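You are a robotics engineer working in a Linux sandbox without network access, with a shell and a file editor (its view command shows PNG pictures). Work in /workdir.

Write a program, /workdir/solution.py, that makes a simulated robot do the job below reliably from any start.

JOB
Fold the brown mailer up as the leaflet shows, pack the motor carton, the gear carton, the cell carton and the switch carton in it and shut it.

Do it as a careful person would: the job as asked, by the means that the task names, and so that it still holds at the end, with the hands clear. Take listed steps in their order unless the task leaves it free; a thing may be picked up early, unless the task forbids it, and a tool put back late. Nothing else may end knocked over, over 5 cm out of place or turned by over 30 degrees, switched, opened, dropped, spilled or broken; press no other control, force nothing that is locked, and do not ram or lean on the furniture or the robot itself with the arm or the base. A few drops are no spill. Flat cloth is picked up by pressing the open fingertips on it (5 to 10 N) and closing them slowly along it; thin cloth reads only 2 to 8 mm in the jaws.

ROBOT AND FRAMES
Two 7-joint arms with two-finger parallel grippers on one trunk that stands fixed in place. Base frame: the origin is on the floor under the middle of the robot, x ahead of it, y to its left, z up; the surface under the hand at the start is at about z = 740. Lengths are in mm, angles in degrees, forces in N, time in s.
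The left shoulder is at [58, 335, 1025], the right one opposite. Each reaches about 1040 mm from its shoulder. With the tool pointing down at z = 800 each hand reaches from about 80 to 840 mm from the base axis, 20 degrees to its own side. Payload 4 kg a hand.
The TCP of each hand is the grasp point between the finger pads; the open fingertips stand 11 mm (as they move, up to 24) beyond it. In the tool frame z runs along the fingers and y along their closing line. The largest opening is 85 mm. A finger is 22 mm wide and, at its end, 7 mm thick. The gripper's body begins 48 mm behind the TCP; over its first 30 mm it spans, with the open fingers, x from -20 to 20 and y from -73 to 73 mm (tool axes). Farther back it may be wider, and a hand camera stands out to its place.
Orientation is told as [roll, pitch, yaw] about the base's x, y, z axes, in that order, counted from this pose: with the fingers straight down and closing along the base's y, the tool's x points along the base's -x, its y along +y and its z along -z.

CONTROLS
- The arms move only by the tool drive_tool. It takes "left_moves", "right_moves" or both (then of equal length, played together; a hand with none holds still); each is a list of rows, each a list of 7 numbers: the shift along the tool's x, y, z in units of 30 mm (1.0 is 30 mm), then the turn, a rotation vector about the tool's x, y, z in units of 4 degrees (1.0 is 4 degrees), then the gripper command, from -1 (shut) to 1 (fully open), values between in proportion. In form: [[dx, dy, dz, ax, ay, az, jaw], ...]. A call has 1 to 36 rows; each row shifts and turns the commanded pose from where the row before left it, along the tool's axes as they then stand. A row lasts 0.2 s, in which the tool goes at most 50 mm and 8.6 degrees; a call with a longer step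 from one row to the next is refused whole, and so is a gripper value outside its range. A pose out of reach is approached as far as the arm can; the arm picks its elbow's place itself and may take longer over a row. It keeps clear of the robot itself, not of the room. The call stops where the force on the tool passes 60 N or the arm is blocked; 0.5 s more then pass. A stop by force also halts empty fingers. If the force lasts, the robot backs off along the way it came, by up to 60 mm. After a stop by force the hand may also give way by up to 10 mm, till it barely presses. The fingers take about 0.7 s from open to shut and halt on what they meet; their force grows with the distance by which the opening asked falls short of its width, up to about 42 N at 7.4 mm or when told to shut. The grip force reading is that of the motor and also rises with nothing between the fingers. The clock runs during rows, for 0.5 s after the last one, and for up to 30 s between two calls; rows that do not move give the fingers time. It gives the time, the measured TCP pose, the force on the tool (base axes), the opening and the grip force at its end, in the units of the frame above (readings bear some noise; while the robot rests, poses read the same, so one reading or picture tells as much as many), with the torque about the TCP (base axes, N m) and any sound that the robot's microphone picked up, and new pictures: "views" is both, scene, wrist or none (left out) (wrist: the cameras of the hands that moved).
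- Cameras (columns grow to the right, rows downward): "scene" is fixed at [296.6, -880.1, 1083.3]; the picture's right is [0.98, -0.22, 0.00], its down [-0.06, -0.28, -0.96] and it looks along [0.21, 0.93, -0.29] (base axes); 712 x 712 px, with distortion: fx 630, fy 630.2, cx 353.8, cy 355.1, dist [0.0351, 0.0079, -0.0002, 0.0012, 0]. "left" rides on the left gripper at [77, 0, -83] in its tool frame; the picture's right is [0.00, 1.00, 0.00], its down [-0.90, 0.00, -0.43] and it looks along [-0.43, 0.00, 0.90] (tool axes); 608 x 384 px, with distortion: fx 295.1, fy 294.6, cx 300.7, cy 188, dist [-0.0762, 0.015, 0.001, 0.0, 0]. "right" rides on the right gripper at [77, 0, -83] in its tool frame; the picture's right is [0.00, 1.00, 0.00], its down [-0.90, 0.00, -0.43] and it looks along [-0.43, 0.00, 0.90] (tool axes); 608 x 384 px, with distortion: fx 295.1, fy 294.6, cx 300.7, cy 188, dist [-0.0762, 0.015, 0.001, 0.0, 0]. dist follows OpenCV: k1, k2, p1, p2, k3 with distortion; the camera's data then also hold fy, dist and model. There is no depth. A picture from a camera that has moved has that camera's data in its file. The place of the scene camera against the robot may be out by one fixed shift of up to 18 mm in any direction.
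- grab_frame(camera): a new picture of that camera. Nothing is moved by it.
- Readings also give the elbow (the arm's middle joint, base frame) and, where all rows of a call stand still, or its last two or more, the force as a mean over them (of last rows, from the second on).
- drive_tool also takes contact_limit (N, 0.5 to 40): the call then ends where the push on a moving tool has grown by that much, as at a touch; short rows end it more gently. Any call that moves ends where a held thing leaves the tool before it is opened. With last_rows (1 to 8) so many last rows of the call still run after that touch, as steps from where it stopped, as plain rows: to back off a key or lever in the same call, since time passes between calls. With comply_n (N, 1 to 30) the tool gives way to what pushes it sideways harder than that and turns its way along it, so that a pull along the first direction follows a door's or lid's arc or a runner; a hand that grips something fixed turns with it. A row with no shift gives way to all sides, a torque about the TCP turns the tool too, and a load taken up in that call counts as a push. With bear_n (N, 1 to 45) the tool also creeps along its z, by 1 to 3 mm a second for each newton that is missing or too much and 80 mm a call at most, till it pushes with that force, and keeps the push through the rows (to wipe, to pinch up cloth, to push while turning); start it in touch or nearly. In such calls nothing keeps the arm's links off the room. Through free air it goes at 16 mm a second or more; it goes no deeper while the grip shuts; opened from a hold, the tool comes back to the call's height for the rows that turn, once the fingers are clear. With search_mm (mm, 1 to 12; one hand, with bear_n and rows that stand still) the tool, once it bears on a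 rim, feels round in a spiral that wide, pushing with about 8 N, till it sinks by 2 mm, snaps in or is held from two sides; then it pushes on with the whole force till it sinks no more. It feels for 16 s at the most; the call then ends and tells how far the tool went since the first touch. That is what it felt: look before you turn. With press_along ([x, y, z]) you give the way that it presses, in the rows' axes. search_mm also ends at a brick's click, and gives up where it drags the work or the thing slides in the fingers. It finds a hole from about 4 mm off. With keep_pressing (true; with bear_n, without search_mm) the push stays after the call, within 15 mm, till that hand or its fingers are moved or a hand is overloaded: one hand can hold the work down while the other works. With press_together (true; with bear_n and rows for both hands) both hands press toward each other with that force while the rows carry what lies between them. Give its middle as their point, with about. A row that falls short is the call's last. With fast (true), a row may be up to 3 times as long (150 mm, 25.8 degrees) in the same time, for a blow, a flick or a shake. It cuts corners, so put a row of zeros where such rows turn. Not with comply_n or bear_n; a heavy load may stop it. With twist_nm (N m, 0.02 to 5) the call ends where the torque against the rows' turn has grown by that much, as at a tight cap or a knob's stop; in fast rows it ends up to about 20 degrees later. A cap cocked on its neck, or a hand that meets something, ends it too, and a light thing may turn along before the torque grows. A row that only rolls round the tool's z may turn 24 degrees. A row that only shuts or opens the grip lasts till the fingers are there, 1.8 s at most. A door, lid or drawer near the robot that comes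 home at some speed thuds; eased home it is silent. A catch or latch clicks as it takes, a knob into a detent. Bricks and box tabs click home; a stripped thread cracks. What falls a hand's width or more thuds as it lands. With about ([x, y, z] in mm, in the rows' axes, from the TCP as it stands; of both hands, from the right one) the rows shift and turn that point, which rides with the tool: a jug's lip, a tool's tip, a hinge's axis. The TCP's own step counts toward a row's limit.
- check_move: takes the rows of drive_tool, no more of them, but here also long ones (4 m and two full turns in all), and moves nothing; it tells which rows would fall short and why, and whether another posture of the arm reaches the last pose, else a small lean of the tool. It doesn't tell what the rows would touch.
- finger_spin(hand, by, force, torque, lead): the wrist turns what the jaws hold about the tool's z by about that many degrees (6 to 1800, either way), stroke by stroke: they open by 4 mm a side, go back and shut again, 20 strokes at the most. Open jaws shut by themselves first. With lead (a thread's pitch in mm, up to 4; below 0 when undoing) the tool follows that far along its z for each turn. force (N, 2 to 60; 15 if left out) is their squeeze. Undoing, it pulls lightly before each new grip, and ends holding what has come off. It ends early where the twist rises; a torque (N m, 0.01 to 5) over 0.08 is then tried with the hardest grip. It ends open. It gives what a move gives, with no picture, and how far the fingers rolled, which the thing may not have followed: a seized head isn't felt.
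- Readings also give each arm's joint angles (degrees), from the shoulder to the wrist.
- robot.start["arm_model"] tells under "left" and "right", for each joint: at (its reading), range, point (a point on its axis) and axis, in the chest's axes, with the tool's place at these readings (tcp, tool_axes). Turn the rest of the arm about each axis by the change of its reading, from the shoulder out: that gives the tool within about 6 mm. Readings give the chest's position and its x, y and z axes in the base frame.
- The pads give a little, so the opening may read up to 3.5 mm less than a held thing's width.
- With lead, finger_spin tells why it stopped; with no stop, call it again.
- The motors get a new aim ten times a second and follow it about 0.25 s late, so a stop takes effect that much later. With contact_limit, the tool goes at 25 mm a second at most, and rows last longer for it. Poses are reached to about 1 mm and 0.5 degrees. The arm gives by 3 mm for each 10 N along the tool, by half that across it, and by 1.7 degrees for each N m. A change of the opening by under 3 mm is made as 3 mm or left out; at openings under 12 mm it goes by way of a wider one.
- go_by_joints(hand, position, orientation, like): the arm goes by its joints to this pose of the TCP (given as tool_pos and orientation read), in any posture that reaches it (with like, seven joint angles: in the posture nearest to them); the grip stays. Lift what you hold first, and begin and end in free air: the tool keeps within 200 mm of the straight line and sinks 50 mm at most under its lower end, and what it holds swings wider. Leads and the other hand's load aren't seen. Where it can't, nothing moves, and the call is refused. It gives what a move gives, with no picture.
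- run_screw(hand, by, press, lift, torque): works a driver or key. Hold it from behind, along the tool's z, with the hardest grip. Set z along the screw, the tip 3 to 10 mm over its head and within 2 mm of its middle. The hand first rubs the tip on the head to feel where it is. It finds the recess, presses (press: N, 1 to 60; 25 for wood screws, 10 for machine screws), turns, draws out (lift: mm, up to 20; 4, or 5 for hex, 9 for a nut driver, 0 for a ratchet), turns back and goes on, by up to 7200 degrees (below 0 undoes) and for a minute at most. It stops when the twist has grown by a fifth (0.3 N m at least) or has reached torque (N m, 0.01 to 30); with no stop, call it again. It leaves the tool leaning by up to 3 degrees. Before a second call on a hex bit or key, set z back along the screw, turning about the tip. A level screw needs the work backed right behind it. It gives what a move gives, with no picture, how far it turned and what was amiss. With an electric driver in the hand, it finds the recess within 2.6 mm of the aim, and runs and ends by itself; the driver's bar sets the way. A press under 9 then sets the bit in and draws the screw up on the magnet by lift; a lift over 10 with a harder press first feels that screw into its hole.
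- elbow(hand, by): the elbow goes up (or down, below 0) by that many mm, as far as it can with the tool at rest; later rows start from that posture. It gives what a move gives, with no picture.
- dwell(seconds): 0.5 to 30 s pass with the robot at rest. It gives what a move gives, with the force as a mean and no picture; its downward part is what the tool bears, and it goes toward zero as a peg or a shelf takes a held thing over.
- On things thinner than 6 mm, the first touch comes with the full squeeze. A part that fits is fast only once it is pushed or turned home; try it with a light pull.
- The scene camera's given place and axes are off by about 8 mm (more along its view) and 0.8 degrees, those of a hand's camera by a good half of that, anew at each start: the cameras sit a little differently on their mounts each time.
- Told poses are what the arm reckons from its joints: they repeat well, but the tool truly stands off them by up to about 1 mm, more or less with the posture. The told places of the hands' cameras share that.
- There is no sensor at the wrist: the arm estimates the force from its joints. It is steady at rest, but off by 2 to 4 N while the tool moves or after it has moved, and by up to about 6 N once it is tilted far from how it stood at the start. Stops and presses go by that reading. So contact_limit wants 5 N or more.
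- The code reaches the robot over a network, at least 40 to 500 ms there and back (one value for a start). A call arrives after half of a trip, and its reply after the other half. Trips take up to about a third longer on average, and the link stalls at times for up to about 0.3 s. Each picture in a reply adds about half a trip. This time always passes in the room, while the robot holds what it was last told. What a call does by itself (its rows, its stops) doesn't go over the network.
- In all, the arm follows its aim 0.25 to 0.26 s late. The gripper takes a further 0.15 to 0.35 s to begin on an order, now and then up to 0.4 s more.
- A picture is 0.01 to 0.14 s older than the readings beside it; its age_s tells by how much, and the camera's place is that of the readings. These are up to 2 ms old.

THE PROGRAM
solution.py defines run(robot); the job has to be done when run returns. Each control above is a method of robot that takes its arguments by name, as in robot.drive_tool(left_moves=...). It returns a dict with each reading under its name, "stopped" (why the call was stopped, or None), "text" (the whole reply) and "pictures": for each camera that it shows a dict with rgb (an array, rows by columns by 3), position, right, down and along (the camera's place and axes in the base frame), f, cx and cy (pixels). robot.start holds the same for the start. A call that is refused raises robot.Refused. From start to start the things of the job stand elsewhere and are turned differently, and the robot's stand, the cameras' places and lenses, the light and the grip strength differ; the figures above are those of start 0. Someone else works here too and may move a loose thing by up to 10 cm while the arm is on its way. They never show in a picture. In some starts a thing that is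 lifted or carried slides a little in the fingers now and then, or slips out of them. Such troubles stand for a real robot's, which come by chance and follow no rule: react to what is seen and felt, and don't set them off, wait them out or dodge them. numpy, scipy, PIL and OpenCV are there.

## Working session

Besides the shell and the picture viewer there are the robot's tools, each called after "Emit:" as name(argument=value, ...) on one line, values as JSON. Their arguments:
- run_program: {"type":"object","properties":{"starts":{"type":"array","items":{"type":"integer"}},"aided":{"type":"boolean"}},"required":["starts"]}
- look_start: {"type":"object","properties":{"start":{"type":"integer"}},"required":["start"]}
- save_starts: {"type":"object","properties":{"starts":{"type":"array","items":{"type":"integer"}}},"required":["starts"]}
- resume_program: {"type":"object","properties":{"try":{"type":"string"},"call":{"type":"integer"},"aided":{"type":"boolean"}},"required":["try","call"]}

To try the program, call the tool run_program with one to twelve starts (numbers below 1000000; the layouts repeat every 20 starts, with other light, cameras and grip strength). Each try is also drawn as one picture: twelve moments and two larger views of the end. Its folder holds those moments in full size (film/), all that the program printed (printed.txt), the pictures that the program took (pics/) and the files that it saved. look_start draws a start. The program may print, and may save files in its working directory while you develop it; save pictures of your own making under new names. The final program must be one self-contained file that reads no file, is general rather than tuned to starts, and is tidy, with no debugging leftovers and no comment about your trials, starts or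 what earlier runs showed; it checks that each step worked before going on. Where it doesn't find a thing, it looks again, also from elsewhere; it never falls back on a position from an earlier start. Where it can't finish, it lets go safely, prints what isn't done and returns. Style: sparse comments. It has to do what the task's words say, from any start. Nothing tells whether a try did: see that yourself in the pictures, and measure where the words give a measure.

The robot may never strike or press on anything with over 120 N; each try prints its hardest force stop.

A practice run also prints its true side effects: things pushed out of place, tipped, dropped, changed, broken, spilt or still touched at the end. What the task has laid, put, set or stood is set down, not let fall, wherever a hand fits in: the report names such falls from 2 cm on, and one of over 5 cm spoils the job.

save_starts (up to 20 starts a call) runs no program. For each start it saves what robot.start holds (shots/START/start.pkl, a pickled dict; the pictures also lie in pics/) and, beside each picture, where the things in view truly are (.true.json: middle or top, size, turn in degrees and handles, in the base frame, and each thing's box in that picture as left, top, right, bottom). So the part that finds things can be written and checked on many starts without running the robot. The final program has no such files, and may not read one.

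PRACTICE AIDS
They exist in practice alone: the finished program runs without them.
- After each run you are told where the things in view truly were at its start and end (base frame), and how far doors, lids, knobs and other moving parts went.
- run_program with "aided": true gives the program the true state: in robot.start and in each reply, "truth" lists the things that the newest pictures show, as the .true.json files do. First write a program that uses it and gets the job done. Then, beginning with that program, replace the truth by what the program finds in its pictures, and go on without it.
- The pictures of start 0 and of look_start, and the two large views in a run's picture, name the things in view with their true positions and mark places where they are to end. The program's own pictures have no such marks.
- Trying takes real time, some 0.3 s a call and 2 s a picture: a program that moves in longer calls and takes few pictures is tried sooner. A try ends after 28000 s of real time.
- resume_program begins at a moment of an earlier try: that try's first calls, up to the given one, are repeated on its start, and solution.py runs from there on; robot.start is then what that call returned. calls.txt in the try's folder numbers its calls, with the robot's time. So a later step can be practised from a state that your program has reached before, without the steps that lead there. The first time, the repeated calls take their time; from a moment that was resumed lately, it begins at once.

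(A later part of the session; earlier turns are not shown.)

```bash
cd /workdir && cat st.py && cat chk.py && cat mock.py && cat w/t2.py
```

```text
def ray(a): return A(0, -cs(a)[0], cs(a)[1])
def wall_tool(phi, h=1): return axes(-ray(phi), (-h, 0, 0))
def side_tool(h, tilt, ahead=0):
    """Camera to the front, wrist leaning to the hand's own side and swung to the front."""
    return rz(-h * ahead) @ ry(h * tilt) @ axes((0, 0, -1), (0, -1, 0))
def on_front(h, u, phi, w=0, v=-56.5, z=0): return tip(A(u, v, z + 1.4) + 26 * ray(phi), wall_tool(phi, h), w)

def cage(b, F, path, d=1):
    def corner(h, gap, z):
        e = -h * d
        return tip((h * (152 + gap), e * (71 + gap), z), axes((0, 0, -1), (-h * e, -1, 0)))
    b.go({h: F(corner(h, 10, 60), corner(h, 10, 6)) for h in (1, -1)})
    b.go({h: F(corner(h, 10, 0), corner(h, 0, 0)) for h in (1, -1)}, v=5)
    b.show(1); b.show(-1)
    b.go({h: [G(corner(h, 0, 0))[0] for G in path] for h in (1, -1)}, v=15, w=3)
    b.go({h: path[-1](corner(h, 4, 0), corner(h, 6, 10), corner(h, 10, 60)) for h in (1, -1)})

def back_crease(b, F, G, u=50, top=158):
    H = A(u, 56.5, 1.4); near = (0, -1, 0)
    RL = ry(-25) @ rx(-15) @ axes((0, 0, -1), (1, 0, 0)); dn = list(RL.T @ A(0, 0, -1))
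    R = wall_tool(60); on_pad = lambda a, l, out=0: tip(H + 170 * ray(a) + l * R[:, 2] - A(0, out, 0), R, 56, near)
    b.go({-1: F(tip((-55, 95, 60), RL), tip((-55, 95, 9), RL)), 1: F(tip(H + A(0, -180, 70), R, 56, near), on_pad(0, 20, 14))})
    b.go(-1, WAIT * 3, bear_n=22, press_along=dn, keep_pressing=True); b.show(1)
    b.go(1, F(*[on_pad(a, l) for a, l in [(0, 20), (5, 20), (10, 21), (20, 22), (30, 23), (40, 24), (50, 25)]]), v=15)
    pinch = lambda a, phi, sink=0: tip(H + (113 - sink) * ray(a) + 26 * ray(phi), wall_tool(phi))
    b.go(1, F(pinch(60, 60)[:2] + (56,)) + [(None, None, 0)]); b.show(1, 'pinch')
    b.go(1, F(pinch(70, 75, 1), pinch(78, 86, 2), pinch(86, 95, 3))); b.show(1)
    b.go(-1, b.rel(-1, (10, 0, 25)) + b.rel(-1, (-30, 230, 150)))
    arc = [pinch(95, 98, 3), pinch(105, 101, 3), pinch(115, 104, 2), pinch(125, 108), pinch(135, 112), pinch(145, 115)]
    b.go(1, F(*arc, pinch(top, 118))); b.show(1); b.snap('scene', 'a2')
    b.r.dwell(seconds=8); b.snap('scene', 'a3')
    b.go(1, F(pinch(145, 115), pinch(130, 108), pinch(115, 100, -2), pinch(100, 90, -6), pinch(85, 72, -8), pinch(70, 65, -6)) + G(on_front(1, u, 65, z=70, v=-70), on_front(1, u, 75, z=20), on_front(1, u, 90), on_front(1, u, 103))); b.show(1); b.snap('scene', 'a4')
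    b.r.dwell(seconds=3)
    b.go(1, G(on_front(1, u, 90))); b.show(1); b.snap(1, 'a5')

def ear_path(h, e, top=145):
    out = []
    for t in np.linspace(0, top, 9):
        c, s = cs(t); n = A(h * s, e * c, 0); R = side_tool(h, 45, 8 + 17 * t / top if e > 0 else 0)
        reach = max(-n @ (R @ A(x, y, z)) for x in (-11, 11) for y, z in ((-7, 0), (7, 0), (-13, -6), (13, -6)))
        out.append(tip(A(85 * h, 56.5 * e, 24) + 36 * A(h * c, -e * s, 0) + (1.4 + reach) * n, R))
    return out
def shifted(pose, *d): return pose[0] + A(*d), pose[1], pose[2]
def ears(b, F, h):
    P = ear_path(h, 1); Q = ear_path(h, -1)
    b.go(h, F(shifted(P[0], 70 * h, 14, 70), shifted(P[0], 45 * h, 14, 0), shifted(P[0], 0, 12, 0))); b.show(h)
    b.go(h, F(*P), v=15); b.snap('scene', 'e%d_1' % h)
    b.go(h, F(shifted(P[-1], 25 * h, -5, 10), shifted(P[-1], 75 * h, -25, 45), shifted(Q[0], 35 * h, -14, 45), shifted(Q[0], 0, -12, 0)))
    b.go(h, F(*Q), v=15); b.snap('scene', 'e%d_2' % h)
    b.go(h, F(shifted(Q[-1], 25 * h, 5, 10), shifted(Q[-1], 75 * h, 5, 50), shifted(Q[-1], 150 * h, 5, 90))); b.snap(h, 'e%d_3' % h)

def rolled(pose, h, a):
    R = ry(-h * a); o = A(-88 * h, 0, 0)
    return o + R @ (pose[0] - o), R @ pose[1], pose[2]
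def roll_path(h):
    T = lambda th: rx(6) @ side_tool(h, th); inner = (-h, 0, 0)
    up = [tip((h * u, -6, z), T(th), w, inner) for u, z, th, w in [(165, 32, 55, 0), (150, 55, 55, 0), (130, 72, 56, 22), (110, 80, 58, 42), (88, 82, 59, 50)]]
    over = [tip((h * 92, -6, 30), T(th), w, (h, 0, 0)) for th, w in [(58, 50), (47, 50), (38, 46), (30, 42), (22, 37), (14, 33), (4, 24), (0, 18)]]
    return up, over
def side(b, F, h, hold):
    up, over = roll_path(h)
    b.go({-h: F(rolled(hold, h, 14)), h: F(shifted(up[0], 75 * h, 0, 55))})
    b.go(h, F(shifted(up[0], 58 * h, 0, 8), shifted(up[0], 14 * h, 0, -4))); b.snap('scene', 's%d_0' % h)
    b.go({-h: F(shifted(hold, 0, 0, -1)), h: F(up[0])}, w=3); b.snap(-h, 's%d_1' % h)
    b.go(h, F(*up[1:]), v=10); b.snap(-h, 's%d_2' % h); b.show(h)
    b.go(h, F(*over[:2]), v=10, w=4); b.snap(-h, 's%d_3' % h); b.show(h)
    b.go(h, F(*over[2:]), v=10, w=4); b.snap(-h, 's%d_4' % h); b.show(h)
    b.go(h, F(tip((h * 84.7, -6, 30), over[-1][1], 0))); b.snap(-h, 's%d_5' % h); b.show(h)
import numpy as np, pickle, cv2
from scipy.spatial.transform import Rotation as Rot
from scipy.spatial import cKDTree
from scipy.optimize import least_squares
from lib import A, rx, ry, rz, R0
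AM = pickle.load(open('/workdir/shots/14/start.pkl','rb'))['arm_model']; CH = A(0,0,1024.8)
def fk(h, q):
    m = AM[h]; R = np.eye(3); t = np.zeros(3); pts=[]
    for i in range(7):
        p = np.array(m['point'][i]); pts.append(R@p+t+CH)
        Q = Rot.from_rotvec(np.array(m['axis'][i])*np.radians(q[i]-m['at'][i])).as_matrix()
        t = t + R@(p-Q@p); R = R@Q
    return R@np.array(m['tcp'])+t+CH, R@np.array(m['tool_axes']).T, pts
def ik(h, p, R, q0=None, margin=3):
    m = AM[h]; q0 = np.array(m['at'] if q0 is None else q0, float); rg = np.array(m['range']); lo, hi = rg[:,0]+margin, rg[:,1]-margin
    q0 = np.clip(q0, lo+.1, hi-.1)
    def f(q):
        a, B, _ = fk(h, q); return np.r_[a-p, Rot.from_matrix(R.T@B).as_rotvec()*200, (q-q0)*0.01]
    r = least_squares(f, q0, bounds=(lo,hi), max_nfev=60)
    return r.x, np.linalg.norm(r.fun[:6])
def prism(poly, x0, x1, s=2.5):
    poly = cv2.convexHull(np.array(poly,np.float32))[:,0].astype(float); out=[]
    for a,b in zip(poly, np.roll(poly,-1,0)):
        for t in np.linspace(0,1,int(np.linalg.norm(b-a)/s)+2)[:-1]:
            for x in np.linspace(x0,x1,int((x1-x0)/s)+2): out.append((x,*(a+(b-a)*t)))
    lo,hi=poly.min(0),poly.max(0)
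    for y in np.arange(lo[0],hi[0],s*1.5):
        for z in np.arange(lo[1],hi[1],s*1.5):
            if cv2.pointPolygonTest(poly.astype(np.float32),(float(y),float(z)),False)>=0: out+= [(x0,y,z),(x1,y,z)]
    return np.array(out)
circ=lambda c,r:[(c[0]+r*np.cos(t),c[1]+r*np.sin(t)) for t in np.linspace(0,6.283,9)[:-1]]
rect=lambda a,b,c,d:[(a,c),(b,c),(b,d),(a,d)]
def cyl(r,z0,z1,s=4): return np.array([(r*np.cos(t),r*np.sin(t),z) for t in np.arange(0,6.283,s/r) for z in np.arange(z0,z1+.1,s)])
_G={}
def tiplen(w):
    return 60.9+np.sqrt(57.5**2-(w/2+7.5-13.2)**2)+44.5-138.4
def grip(w):
    w=round(w)
    if w in _G: return _G[w]
    h=w/2; yj=h+7.5; th=np.arccos((yj-13.2)/57.5); zj=60.9+57.5*np.sin(th); d=th-np.radians(49.9)
    de=(30.6+31.5*np.cos(d)+3.8*np.sin(d),54.9+31.5*np.sin(d)-3.8*np.cos(d))
    P={'pad':prism([(h,zj+44.5),(h+6,zj+44.5),(h+13,zj+39),(h+14,zj+7),(h,zj+7)],-11,11,2),
       'link':np.vstack([prism(circ((yj,zj),6)+circ((yj+18,zj-6.5),6)+circ(de,7)+circ((30.6,54.9),7),-14,14),prism(circ((13.2,60.9),6)+circ((yj,zj),6),-19.5,19.5)])}
    for k in P: P[k]=np.vstack([P[k],P[k]*[1,-1,1]])
    P['base']=np.vstack([prism(rect(-38,38,45,75),-24,24,3),cyl(38,0,55)]); P['wrist']=np.vstack([cyl(46,-170,0,6),prism(rect(-45,45,-35,-10),0,78,6)])
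    P['cam']=np.vstack([prism(rect(-22,22,25,66),58,102,4),prism(rect(-8,8,10,40),35,70,4)]); P['box']=prism(rect(-20,20,22,68),-57,-33,3)
    _G[w]={k:v-[0,0,138.4] for k,v in P.items()}; return _G[w]
def T(R=np.eye(3),t=(0,0,0)):
    M=np.eye(4); M[:3,:3]=R; M[:3,3]=t; return M
def hinge(p,ax,a):
    R=Rot.from_rotvec(np.array(ax,float)*np.radians(a)).as_matrix(); p=np.array(p,float); return T(R,p-R@p)
def panels(J, base=np.eye(4)):
    g=lambda k:J.get(k,0); F=base@T(t=(0,0,1.4)); P={'floor':(F,rect(-88,88,-56.5,56.5))}
    f=F@hinge((0,-56.5,0),(-1,0,0),g('f')); b=F@hinge((0,56.5,0),(1,0,0),g('b')); l=b@hinge((0,114.7,0),(1,0,0),g('l'))
    P['f']=(f,rect(-85,85,-113.5,-56.5)); P['b']=(b,rect(-85,85,56.5,114.7)); P['l']=(l,rect(-77.2,77.2,114.7,224.4))
    P['t']=(l@hinge((0,224.4,0),(1,0,0),g('t')),rect(-73,73,224.4,275.5))
    for s,n in((1,'R'),(-1,'L')):
        m=lambda q:[(s*a,c) for a,c in q]; ear=[(85,58.5),(139,58.5),(139,98),(112,112),(85,113)]
        P['fe'+n]=(f@hinge((85*s,0,0),(0,-s,0),g('fe'+n)),m([(a,-c) for a,c in ear])); P['be'+n]=(b@hinge((85*s,0,0),(0,-s,0),g('be'+n)),m(ear))
        P['w'+n]=(l@hinge((77.2*s,0,0),(0,-s,0),g('w'+n)),m([(77.2,117),(100,130),(115,147),(127,168),(127,203),(77.2,220)]))
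        o=F@hinge((88.2*s,0,0),(0,-s,0),g('o'+n)); t=o@hinge((146.2*s,0,0),(0,-s,0),g('p'+n)); i=t@hinge((153.1*s,0,0),(0,-s,0),g('i'+n))
        P['o'+n]=(o,m(rect(88.2,146.2,-58,58))); P['p'+n]=(t,m(rect(146.2,153.1,-55.5,55.5))); P['i'+n]=(i,m([(153.1,-55.5),(210,-52),(210,52),(153.1,55.5)]))
    return P
def pdist(X,M,poly):
    Y=(X-M[:3,3])@M[:3,:3]; poly=np.array(poly,float); c=poly.mean(0); d=np.full(len(Y),-1e9)
    for a,b in zip(poly,np.roll(poly,-1,0)):
        n=A(b[1]-a[1],a[0]-b[0]); n/=np.linalg.norm(n); n*=np.sign(n@(a-c)); d=np.maximum(d,(Y[:,:2]-a)@n)
    e=np.abs(Y[:,2])-1.4
    return np.where((d<0)&(e<0),np.maximum(d,e),np.hypot(np.maximum(d,0),np.maximum(e,0))).min()
def clear(p,R,w,P,lim=10,skip=(),other=None,table=True):
    out=[]
    for k,X in grip(w).items():
        X=X@R.T+p
        if table and X[:,2].min()<lim: out.append(f'{k}-table {X[:,2].min():.0f}')
        for n,(M,poly) in P.items():
            if (k,n) in skip: continue
            d=pdist(X,M,poly)
            if d<lim: out.append(f'{k}-{n} {d:.0f}')
    if other is not None:
        X=np.vstack(list(grip(w).values()))[::3]@R.T+p; Y=np.vstack(list(grip(other[2]).values()))[::3]@other[1].T+other[0]
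        out.append(f'hands {cKDTree(X).query(Y)[0].min():.0f}')
    return ', '.join(out)
def frame(z,x):
    z=np.array(z,float); z/=np.linalg.norm(z); x=np.array(x,float); x-=z*(x@z); x/=np.linalg.norm(x); return np.c_[x,np.cross(z,x),z]
def world(p,R,C=(480,0),yaw=-90): return A(C[0],C[1],740)+rz(yaw)@p, rz(yaw)@R
cs=lambda a:(np.cos(np.radians(a)),np.sin(np.radians(a)))
def jac(h,q):
    m=AM[h]; R=np.eye(3); t=np.zeros(3); ax=[]; pt=[]
    for i in range(7):
        p=np.array(m['point'][i]); a=np.array(m['axis'][i]); ax.append(R@a); pt.append(R@p+t+CH)
        K=np.array([[0,-a[2],a[1]],[a[2],0,-a[0]],[-a[1],a[0],0]]); th=np.radians(q[i]-m['at'][i]); Q=np.eye(3)+np.sin(th)*K+(1-np.cos(th))*K@K
        t=t+R@(p-Q@p); R=R@Q
    P=R@np.array(m['tcp'])+t+CH; ax=np.array(ax)
    return P,R@np.array(m['tool_axes']).T,np.r_[np.cross(ax,P-np.array(pt)).T,ax.T*200]*np.pi/180
def track(h,p,R,q=None):
    m=AM[h]; q=np.array(m['at'] if q is None else q,float); rg=np.array(m['range']); mid=rg.mean(1); half=(rg[:,1]-rg[:,0])/2
    for it in range(150):
        P,B,J=jac(h,q); e=np.r_[p-P,Rot.from_matrix(R@B.T).as_rotvec()*200]; n=np.linalg.norm(e)
        if n<0.3 and it>8: break
        x=(q-mid)/half; Wt=np.diag(np.maximum(1-x**8,0.002)); Ji=Wt@J.T@np.linalg.inv(J@Wt@J.T+0.05*np.eye(6))
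        q=np.clip(q+Ji@(e*min(1,15/max(n,1e-9)))+(np.eye(7)-np.linalg.pinv(J)@J)@(-4*x**7),rg[:,0],rg[:,1])
    return q,n
import sys, pickle, numpy as np, importlib.util
from scipy.spatial.transform import Rotation as Rot
import chk
R0=np.diag([-1.,1,-1])
class Mock:
    class Refused(Exception): pass
    def __init__(s, n=14):
        s.start=pickle.load(open(f'/workdir/shots/{n}/start.pkl','rb')); s.s=dict(s.start); s.t=0; s.q={h:s.s[h+'_joint angles'] for h in('left','right')}; s.n=0; s.log=[]
        s.P={h:(np.array(s.s[h+'_tool_pos']),Rot.from_euler('xyz',s.s[h+'_orientation'],degrees=True).as_matrix()@R0,85) for h in s.q}
    def drive_tool(s, **k):
        s.n+=1; n=0; w={}
        for h in s.q:
            rows=k.get(h+'_moves')
            if not rows: continue
            p,R,g=s.P[h]; n=len(rows); worst=0; j6=999; jump=0
            for r in rows:
                r=np.array(r); assert np.linalg.norm(r[:3])*30<=(150 if k.get('fast') else 50) and np.linalg.norm(r[3:6])*4<=(25.8 if k.get('fast') else 8.6),r
                p=p+R@r[:3]*30; R=R@Rot.from_rotvec(r[3:6]*4,degrees=True).as_matrix(); q,e=chk.track(h,p,R,s.q[h]); jump=max(jump,np.abs(q-s.q[h]).max()); s.q[h]=q; worst=max(worst,e); j6=min(j6,q[5]); g=(r[6]+1)*42.5
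                s.log.append((s.n,h,p,R,g))
            s.P[h]=(p,R,g); s.s.update({h+'_tool_pos':p.round(1).tolist(),h+'_orientation':Rot.from_matrix(R@R0.T).as_euler('xyz',degrees=True).tolist(),h+'_joint angles':s.q[h].tolist(),h+'_grip_width':round(g,1)})
            if worst>1 or j6<20 or jump>30: print(f'   !! call {s.n} {h} ik {worst:.0f} j6 {j6:.0f} jump {jump:.0f}', np.round(s.q[h]))
        X=[np.vstack(list(chk.grip(g).values()))[::5]@R.T+p for p,R,g in s.P.values()]; d=chk.cKDTree(X[0]).query(X[1])[0].min()
        if d<25: print(f'   !! call {s.n} hands {d:.0f}')
        s.t+=0.2*n+0.8; s.s['clock']=round(s.t,1); return dict(s.s)
    def dwell(s, seconds): s.t+=seconds; return dict(s.s)
    def grab_frame(s, camera): return dict(s.s)
if __name__=='__main__':
    sp=importlib.util.spec_from_file_location('sol',sys.argv[1] if len(sys.argv)>1 else 'solution.py'); m=importlib.util.module_from_spec(sp); sp.loader.exec_module(m)
    m.Bot.snap=lambda *a:None; m.Bot.show=lambda *a:None; r=Mock(); m.run(r); print('time',r.t)
import sys; sys.path.insert(0,'/workdir')
exec(open('/workdir/lib2.py').read()); exec(open('/workdir/st.py').read())
import chk
h=-1; hold=on_front(1,50,90,3)
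for e,k in((1,'beL'),(-1,'feL')):
    for t,P in zip(np.linspace(0,145,9),ear_path(h,e)):
        print(k,t,chk.clear(*P,chk.panels({'f':90,'b':88,k:t,**({'beL':75} if e<0 else {})}),other=hold))
up,over=roll_path(h)
J={'f':90,'b':88,'beL':88,'feL':88}
for P in up+over: print(chk.clear(*P,{k:v for k,v in chk.panels(J).items() if k not in('oL','pL','iL')},other=hold))
```

View /workdir/start0/pics/000_scene.png

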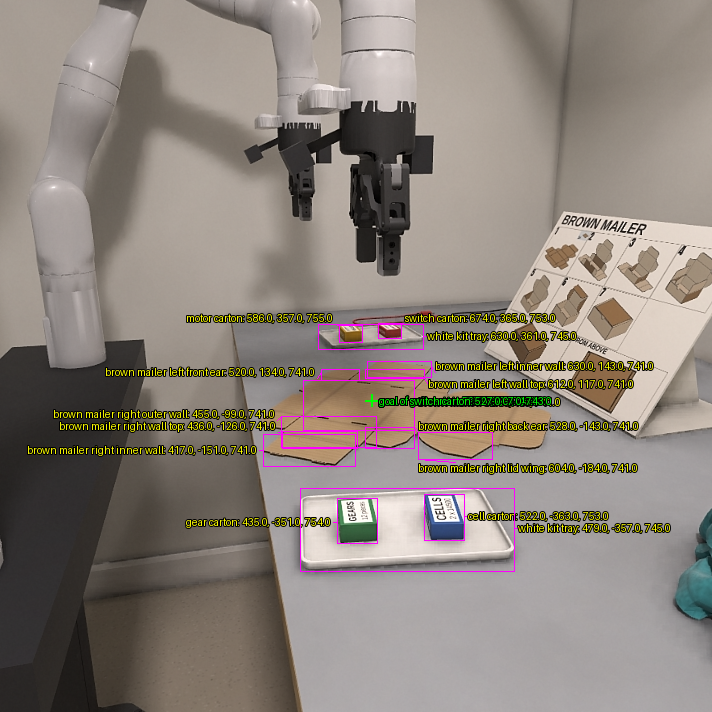

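View /workdir/w/leaf.png

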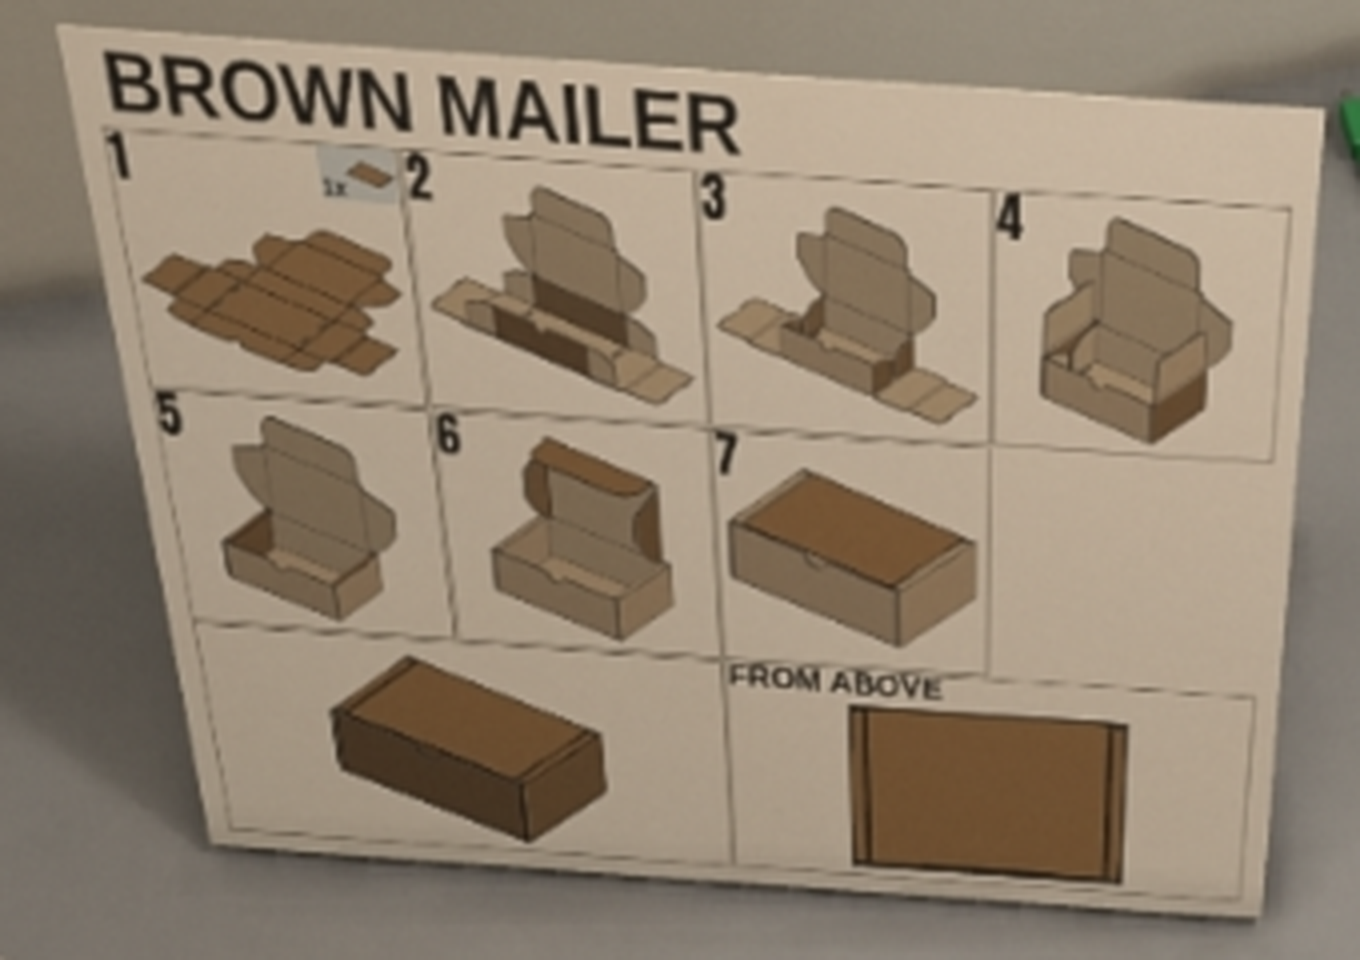

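```bash
cd /workdir && sed -n '/^WAIT/,$p' solution.py && cat runs/015_start14/printed.txt | head -60 && cat mont.py w/lay.py w/rect.py && ls runs/015_start14 runs/015_start14/pics
```

```text
WAIT = [(None, None, None)]
def wall_tool(phi, h=1):
    c, s = cs(phi); return axes((0, c, -s), (-h, 0, 0))
def back_crease(b, F, u=35):
    H = A(u, 56.5, 1.4); ray = lambda a: A(0, -cs(a)[0], cs(a)[1]); near = (0, -1, 0)
    RL = ry(-25) @ rx(-15) @ axes((0, 0, -1), (1, 0, 0)); dn = list(RL.T @ A(0, 0, -1))
    R = wall_tool(60); on_pad = lambda a, l, out=0: tip(H + 170 * ray(a) + l * R[:, 2] - A(0, out, 0), R, 56, near)
    b.go({-1: F(tip((-55, 95, 60), RL), tip((-55, 95, 9), RL)), 1: F(tip(H + A(0, -180, 70), R, 56, near), on_pad(0, 20, 14))})
    b.go(-1, WAIT * 3, bear_n=22, press_along=dn, keep_pressing=True)
    b.go(1, F(*[on_pad(a, l) for a, l in [(0, 20), (5, 20), (10, 21), (20, 22), (30, 23), (40, 24), (50, 25)]]), v=15)
    pinch = lambda a, phi, sink=0, w=0, dv=0: tip(H + (113 - sink) * ray(a) + 26 * ray(phi) + A(0, dv, 0), wall_tool(phi), w)
    b.go(1, F(pinch(60, 60)[:2] + (56,)) + [(None, None, 0)]); b.show(1, 'pinch')
    b.go(1, F(pinch(70, 75, 1), pinch(78, 86, 2), pinch(86, 95, 3))); b.show(1)
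    b.go(-1, b.rel(-1, (10, 0, 25)) + b.rel(-1, (-30, 230, 150))); b.show(1, 'left gone')
    b.go(1, F(pinch(95, 98, 3), pinch(105, 100, 3), pinch(115, 102, 2), pinch(125, 104, 0))); b.show(1); b.snap('scene', 'a2')
    D = -80
    b.go(1, F(pinch(133, 110, dv=D / 2), pinch(141, 118, dv=D)), v=20); b.show(1); b.snap('scene', 'a3')
    def fork(a, w, phi):
        c, s = cs(a); return tip(H + 139 * ray(a) - 1.4 * A(0, s, c) + A(0, D, 4), wall_tool(phi), w, near)
    b.go(1, F(fork(143, 14, 115), fork(148, 22, 110), fork(154, 28, 105), fork(160, 32, 100)), v=8); b.show(1); b.snap('scene', 'a4')
    b.r.dwell(seconds=7)
    b.go(1, F(fork(145, 32, 100), fork(125, 32, 100), fork(110, 32, 95), pinch(100, 92, 0, 32, D), pinch(90, 90, 0, 32, D)), v=20); b.show(1); b.snap('scene', 'a5')
    b.go(1, [(None, None, 0)]); b.show(1)
    at = lambda v, z, phi, w=0: tip(A(u, v, z + 1.4) + 26 * ray(phi), wall_tool(phi), w)
    b.go(1, F(at(-30, 120, 85), at(-45, 115, 62), at(-56.5, 85, 62), at(-56.5, 40, 70), at(-56.5, 10, 80), at(-56.5, 0, 90), at(-56.5, 0, 104))); b.show(1); b.snap('scene', 'a6')
    b.r.dwell(seconds=4)
    b.go(1, F(at(-56.5, 0, 90))); b.show(1); b.snap(1, 'a7')
def run(robot):
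    b = Bot(robot); F = Frame(495, -36, -95)
    b.go(-1, b.rel(-1, (0, 0, 40)))
    b.go(1, [(A(400, -150, 900), rz(-90) @ R0, 56)])
    back_crease(b, F)
pinch r t 59.9 at [466.1 -67.8 883. ] err [-0.8  0.9  0.3] F [-1.4  1.4  0.8] T [-0.38, 0.01, 0.64] w 3.1 q [ 52  26   7 117  51  26  -5]
 r t 62.0 at [543.7 -71.4 906.9] err [-1.3  4.1  5.7] F [-2.6  6.1  6.3] T [-0.61, -0.22, 0.53] w 3.1 q [ 14  45 -25  70  16  73  48]
left gone r t 64.9 at [546.1 -74.9 907. ] err [1.1 0.6 5.8] F [-1.2  2.1  8.5] T [-0.45, -0.14, -0.04] w 2.8 q [ 14  45 -25  70  16  72  47]
 r t 66.6 at [626.7 -82.5 892.6] err [ 1.8 -0.   9.9] F [ 1.8  2.7 10.9] T [-0.48, 0.04, -0.01] w 2.8 q [ 15  64 -24  32  14  98  57]
   a2 [589.0, -50.0, 791.0] -95.0 119 bw=119 fw=-15
STOP stopped in row 4 (right hand): the force on the tool passed its limit at 60 N (the readings are from after the stop); the commanded pose is now the me
 r t 69.0 at [593.7 -80.2 898.3] err [0. 0. 0.] F [-1.1  0.7 -1. ] T [-0.02, -0.23, -0.14] w 2.8 q [ 15  69 -26  23   9 110  58]
   a3 [566.0, -48.0, 798.0] -95.0 100 bw=99 fw=15
 r t 73.0 at [618.1 -81.8 823.8] err [0.1 0.1 9.1] F [-1.4 -1.4 15.1] T [0.0, 0.36, -0.18] w 33.9 q [ 13  62 -23  49  15  81  55]
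   a4 [570.0, -49.0, 781.0] -95.0 142 bw=138 fw=-25 l=4
STOP stopped in row 4 (right hand): the held thing left the tool; the commanded pose is now the measured one
 r t 82.8 at [584.6 -79.  861.6] err [0. 0. 0.] F [-0.7  0.6 -2.9] T [-0.02, 0.03, -0.13] w 22.4 q [ 13  55 -24  58  14  78  52]
   a5 [561.0, -50.0, 798.0] -93.0 106 bw=104 fw=-9
 r t 85.2 at [584.3 -78.8 862.5] err [-0.3  0.2  0.9] F [-1.1  0.6  0.2] T [0.02, 0.08, -0.19] w 3.1 q [ 13  55 -24  57  14  79  52]
 r t 89.1 at [448.1 -67.1 790.4] err [ 0.3 -0.1  0.3] F [-0.6  1.8  1.1] T [-0.29, -0.27, -0.1] w 2.8 q [ 12  51 -29  88  16  58  41]
   a6 [500.0, -45.0, 753.0] -95.0 12 bw=66 fw=92
 r t 95.6 at [435.7 -66.  792.7] err [ 0.  -0.1  1.1] F [-0.3  0.8 -0.2] T [0.04, -0.07, 0.09] w 2.8 q [ 20  42 -23 102  24  40  29]
   a7 [493.0, -44.0, 754.0] -95.0 12 bw=66 fw=77
import sys,glob,os
from PIL import Image,ImageDraw
# usage: mont.py run cols [crop l,t,r,b|-] [scale] names...
run=sorted(glob.glob(f'runs/{sys.argv[1]}*'))[-1]; cols=int(sys.argv[2]); crop=sys.argv[3]; sc=float(sys.argv[4]); ims=[]
for n in sys.argv[5:]:
    for f in sorted(glob.glob(f'{run}/{n}.png')):
        im=Image.open(f).convert('RGB')
        if crop!='-' and im.size[1]!=384: im=im.crop(tuple(map(int,crop.split(','))))
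        s=sc if im.size[1]!=384 or crop=='-' else 1
        im=im.resize((int(im.size[0]*s),int(im.size[1]*s)),Image.LANCZOS); ImageDraw.Draw(im).text((3,3),os.path.basename(f)[:-4],fill=(255,255,0)); ims.append(im)
w=max(i.size[0] for i in ims);h=max(i.size[1] for i in ims)
W=Image.new('RGB',(w*min(cols,len(ims)),h*((len(ims)+cols-1)//cols)))
for k,i in enumerate(ims): W.paste(i,((k%cols)*w,(k//cols)*h))
W.save('w/m.png'); print(run,len(ims),W.size)
import json,numpy as np,pickle
L={}
for i in range(20):
    T={};tr=[]
    for c in ['scene','left','right']:
        for t in json.load(open(f'shots/{i}/pics/000_{c}.true.json'))['things']:
            T[t['name']]=t
            if 'tray' in t['name'] and t['centre'] not in [x['centre'] for x in tr]: tr.append(t)
    m=T['brown mailer']; L[i]=T
    print(i,m['centre'][:2],m['yaw'],'|',[(t['centre'][:2],t['yaw']) for t in tr],'|',[(k[:2],T[k]['centre'][:2],T[k]['yaw']) for k in T if 'carton' in k], [(k,T[k]['centre'],T[k].get('yaw'),T[k].get('size')) for k in T if 'leaf' in k])
pickle.dump(L,open('w/lay.pkl','wb'))
import json,numpy as np,cv2
from PIL import Image
def proj(P,X):
    d=X-np.array(P['position']); x=d@np.array(P['right']); y=d@np.array(P['down']); z=d@np.array(P['along'])
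    x=x/z;y=y/z;k1,k2,p1,p2,k3=P['dist'];r=x*x+y*y;s=1+k1*r+k2*r*r+k3*r**3
    return np.stack([P['f']*(x*s+2*p1*x*y+p2*(r+2*x*x))+P['cx'],P['fy']*(y*s+p1*(r+2*y*y)+2*p2*x*y)+P['cy']],-1)
if __name__=='__main__':
  outs=[]
  for n in ['a2','a0']:
    P=json.load(open(f'runs/002_start0/{n}.json')); im=np.array(Image.open(f'runs/002_start0/{n}.png'))
    a=np.radians(-125.7);s=3.0
    u,v=np.meshgrid(np.arange(-220,220,1/s),np.arange(300,-130,-1/s))
    X=np.stack([524+u*np.cos(a)-v*np.sin(a),-4+u*np.sin(a)+v*np.cos(a),743+0*u],-1)
    q=proj(P,X).astype(np.float32)
    o=cv2.remap(im,q[...,0],q[...,1],cv2.INTER_CUBIC)
    for x in range(-200,201,20):
        for y in range(-120,300,20):
            cv2.circle(o,(int((x+220)*s),int((300-y)*s)),2 if x%100 or y%100 else 4,(0,0,255),-1)
    Image.fromarray(o).save(f'w/rect_{n}.png')
runs/015_start14:
a2.json
a2.png
a3.json
a3.png
a4.json
a4.png
a5.json
a5.png
a6.json
a6.png
a7.json
a7.png
calls.txt
film
film.png
pics
printed.txt
solution.py

runs/015_start14/pics:
054_scene.json
054_scene.png
056_scene.json
056_scene.png
058_scene.json
058_scene.png
062_scene.json
062_scene.png
066_scene.json
066_scene.png
070_right.json
070_right.png
```

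```bash
cd /workdir && cat w/top.py && python w/lay.py | cut -c1-150 && python -c "
import json
print(json.load(open('shots/3/pics/000_left.true.json'))['things'][0]); print([ (k,v) for k,v in json.load(open('shots/3/pics/000_left.true.json')).items() if k!='things'])"
```

```text
import pickle,json,numpy as np,cv2,sys
sys.path.insert(0,'w')
from rect import proj
from PIL import Image
outs=[]
s=0.3
y,x=np.meshgrid(np.arange(660,-660,-1/s),np.arange(1100,-50,-1/s))
X=np.stack([x,y,740+0*x],-1)
for i in range(20):
    S=pickle.load(open(f'shots/{i}/start.pkl','rb')); o=np.zeros(x.shape+(3,),np.uint8)
    for c in ['scene','left','right']:
        P=S['pictures'][c]; q=proj(P,X).astype(np.float32); d=X-P['position']; z=d@P['along']
        r=np.hypot(d@P['right'],d@P['down'])/z
        im=cv2.remap(P['rgb'],q[...,0],q[...,1],cv2.INTER_LINEAR)
        ok=(z>0)&(r<1.5)&(q[...,0]>0)&(q[...,0]<P['rgb'].shape[1]-1)&(q[...,1]>0)&(q[...,1]<(240 if c!='scene' else 711))
        o[ok]=im[ok]
    for xx in range(0,1100,200):
        for yy in range(-600,601,200): cv2.circle(o,(int((660-yy)*s),int((1100-xx)*s)),2,(255,0,0),-1)
    cv2.putText(o,str(i),(5,20),0,0.7,(255,255,0),2)
    outs.append(o)
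Image.fromarray(np.vstack([np.hstack(outs[k*5:k*5+5]) for k in range(4)])).save('w/m.png')
0 [524.0, -4.0] -126.0 | [([479.0, -357.0], 82.0), ([630.0, 361.0], -85.0)] | [('mo', [586.0, 357.0], -89.0), ('ge', [435.0, -351.0], 82.0), ('ce', [5
1 [527.0, -27.0] -115.0 | [([565.0, 387.0], -92.0), ([528.0, -361.0], 161.0)] | [('mo', [521.0, 388.0], -96.0), ('ge', [513.0, -403.0], 161.0), ('ce',
2 [507.0, 44.0] -103.0 | [([504.0, -342.0], 19.0), ([539.0, 407.0], 23.0)] | [('mo', [556.0, 366.0], 19.0), ('ge', [490.0, -301.0], 19.0), ('ce', [519
3 [568.0, -26.0] -25.0 | [([535.0, -397.0], -136.0)] | [('mo', [492.0, 311.0], -16.0), ('ge', [565.0, -429.0], -136.0), ('ce', [504.0, -365.0], -140.0
4 [422.0, 76.0] -144.0 | [([422.0, 426.0], 94.0)] | [('mo', [466.0, 429.0], 90.0), ('ge', [349.0, -292.0], 30.0), ('ce', [393.0, -368.0], 26.0), ('sw'
5 [549.0, 6.0] -104.0 | [([525.0, -432.0], 117.0)] | [('mo', [475.0, 258.0], -32.0), ('ge', [486.0, -451.0], 117.0), ('ce', [565.0, -412.0], 112.0), (
6 [524.0, 138.0] -69.0 | [([515.0, -253.0], -19.0)] | [('mo', [551.0, 405.0], -47.0), ('ge', [529.0, -212.0], -19.0), ('ce', [501.0, -295.0], -23.0), 
7 [430.0, 14.0] -162.0 | [([407.0, -372.0], 22.0)] | [('mo', [403.0, 254.0], 5.0), ('ge', [391.0, -331.0], 22.0), ('ce', [423.0, -413.0], 17.0), ('sw'
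8 [525.0, -145.0] 19.0 | [] | [('mo', [410.0, 338.0], -159.0), ('ge', [416.0, -402.0], -15.0), ('ce', [394.0, -487.0], -19.0), ('sw', [447.0, 258.0], 
9 [423.0, 130.0] -59.0 | [] | [('mo', [327.0, 412.0], 23.0), ('ge', [441.0, -254.0], -15.0), ('ce', [418.0, -339.0], -20.0), ('sw', [287.0, 490.0], 27
10 [491.0, -98.0] -72.0 | [([489.0, -428.0], 12.0)] | [('mo', [666.0, 206.0], 0.0), ('ge', [480.0, -385.0], 12.0), ('ce', [499.0, -471.0], 8.0), ('sw'
11 [434.0, 18.0] -114.0 | [([427.0, 329.0], 108.0), ([471.0, -379.0], -84.0)] | [('mo', [468.0, 342.0], 104.0), ('ge', [514.0, -375.0], -84.0), ('ce',
12 [503.0, 5.0] -49.0 | [([491.0, 396.0], -32.0)] | [('mo', [468.0, 358.0], -36.0), ('ge', [547.0, -259.0], -55.0), ('ce', [474.0, -309.0], -60.0), ('
13 [342.0, 44.0] -61.0 | [([381.0, 389.0], -178.0)] | [('mo', [379.0, 433.0], 178.0), ('ge', [406.0, -422.0], -162.0), ('ce', [379.0, -338.0], -166.0)
14 [558.0, -33.0] -95.0 | [([677.0, 245.0], -101.0)] | [('mo', [634.0, 253.0], -105.0), ('ge', [632.0, -413.0], -84.0), ('ce', [544.0, -423.0], -88.0)
15 [491.0, 114.0] -72.0 | [([517.0, 459.0], 86.0)] | [('mo', [561.0, 456.0], 82.0), ('ge', [514.0, -218.0], 32.0), ('ce', [561.0, -292.0], 28.0), ('sw
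16 [476.0, 5.0] -77.0 | [([490.0, 412.0], 177.0), ([503.0, -306.0], 129.0)] | [('mo', [493.0, 456.0], 173.0), ('ge', [468.0, -333.0], 129.0), ('ce', [
17 [387.0, 61.0] -74.0 | [] | [('mo', [511.0, 379.0], 61.0), ('ge', [357.0, -368.0], 167.0), ('ce', [376.0, -282.0], 163.0), ('sw', [432.0, 416.0], 65
18 [530.0, -79.0] -109.0 | [] | [('mo', [520.0, 336.0], 168.0), ('ge', [676.0, -391.0], -108.0), ('ce', [592.0, -364.0], -112.0), ('sw', [507.0, 249.0
19 [356.0, -63.0] -68.0 | [([350.0, -401.0], 161.0)] | [('mo', [369.0, 284.0], 118.0), ('ge', [336.0, -443.0], 161.0), ('ce', [365.0, -360.0], 157.0),
{'name': 'brown mailer', 'centre': [568.0, -26.0, 741.0], 'size': [176.0, 113.0, 3.0], 'yaw': -25.0, 'tilt': 0, 'foot_top_z': [740.0, 743.0], 'box': [149, 133, 252, 255]}
[('time_s', 0.0)]
```

```bash
cd /workdir && python w/top.py
```

```text
(no output)
```

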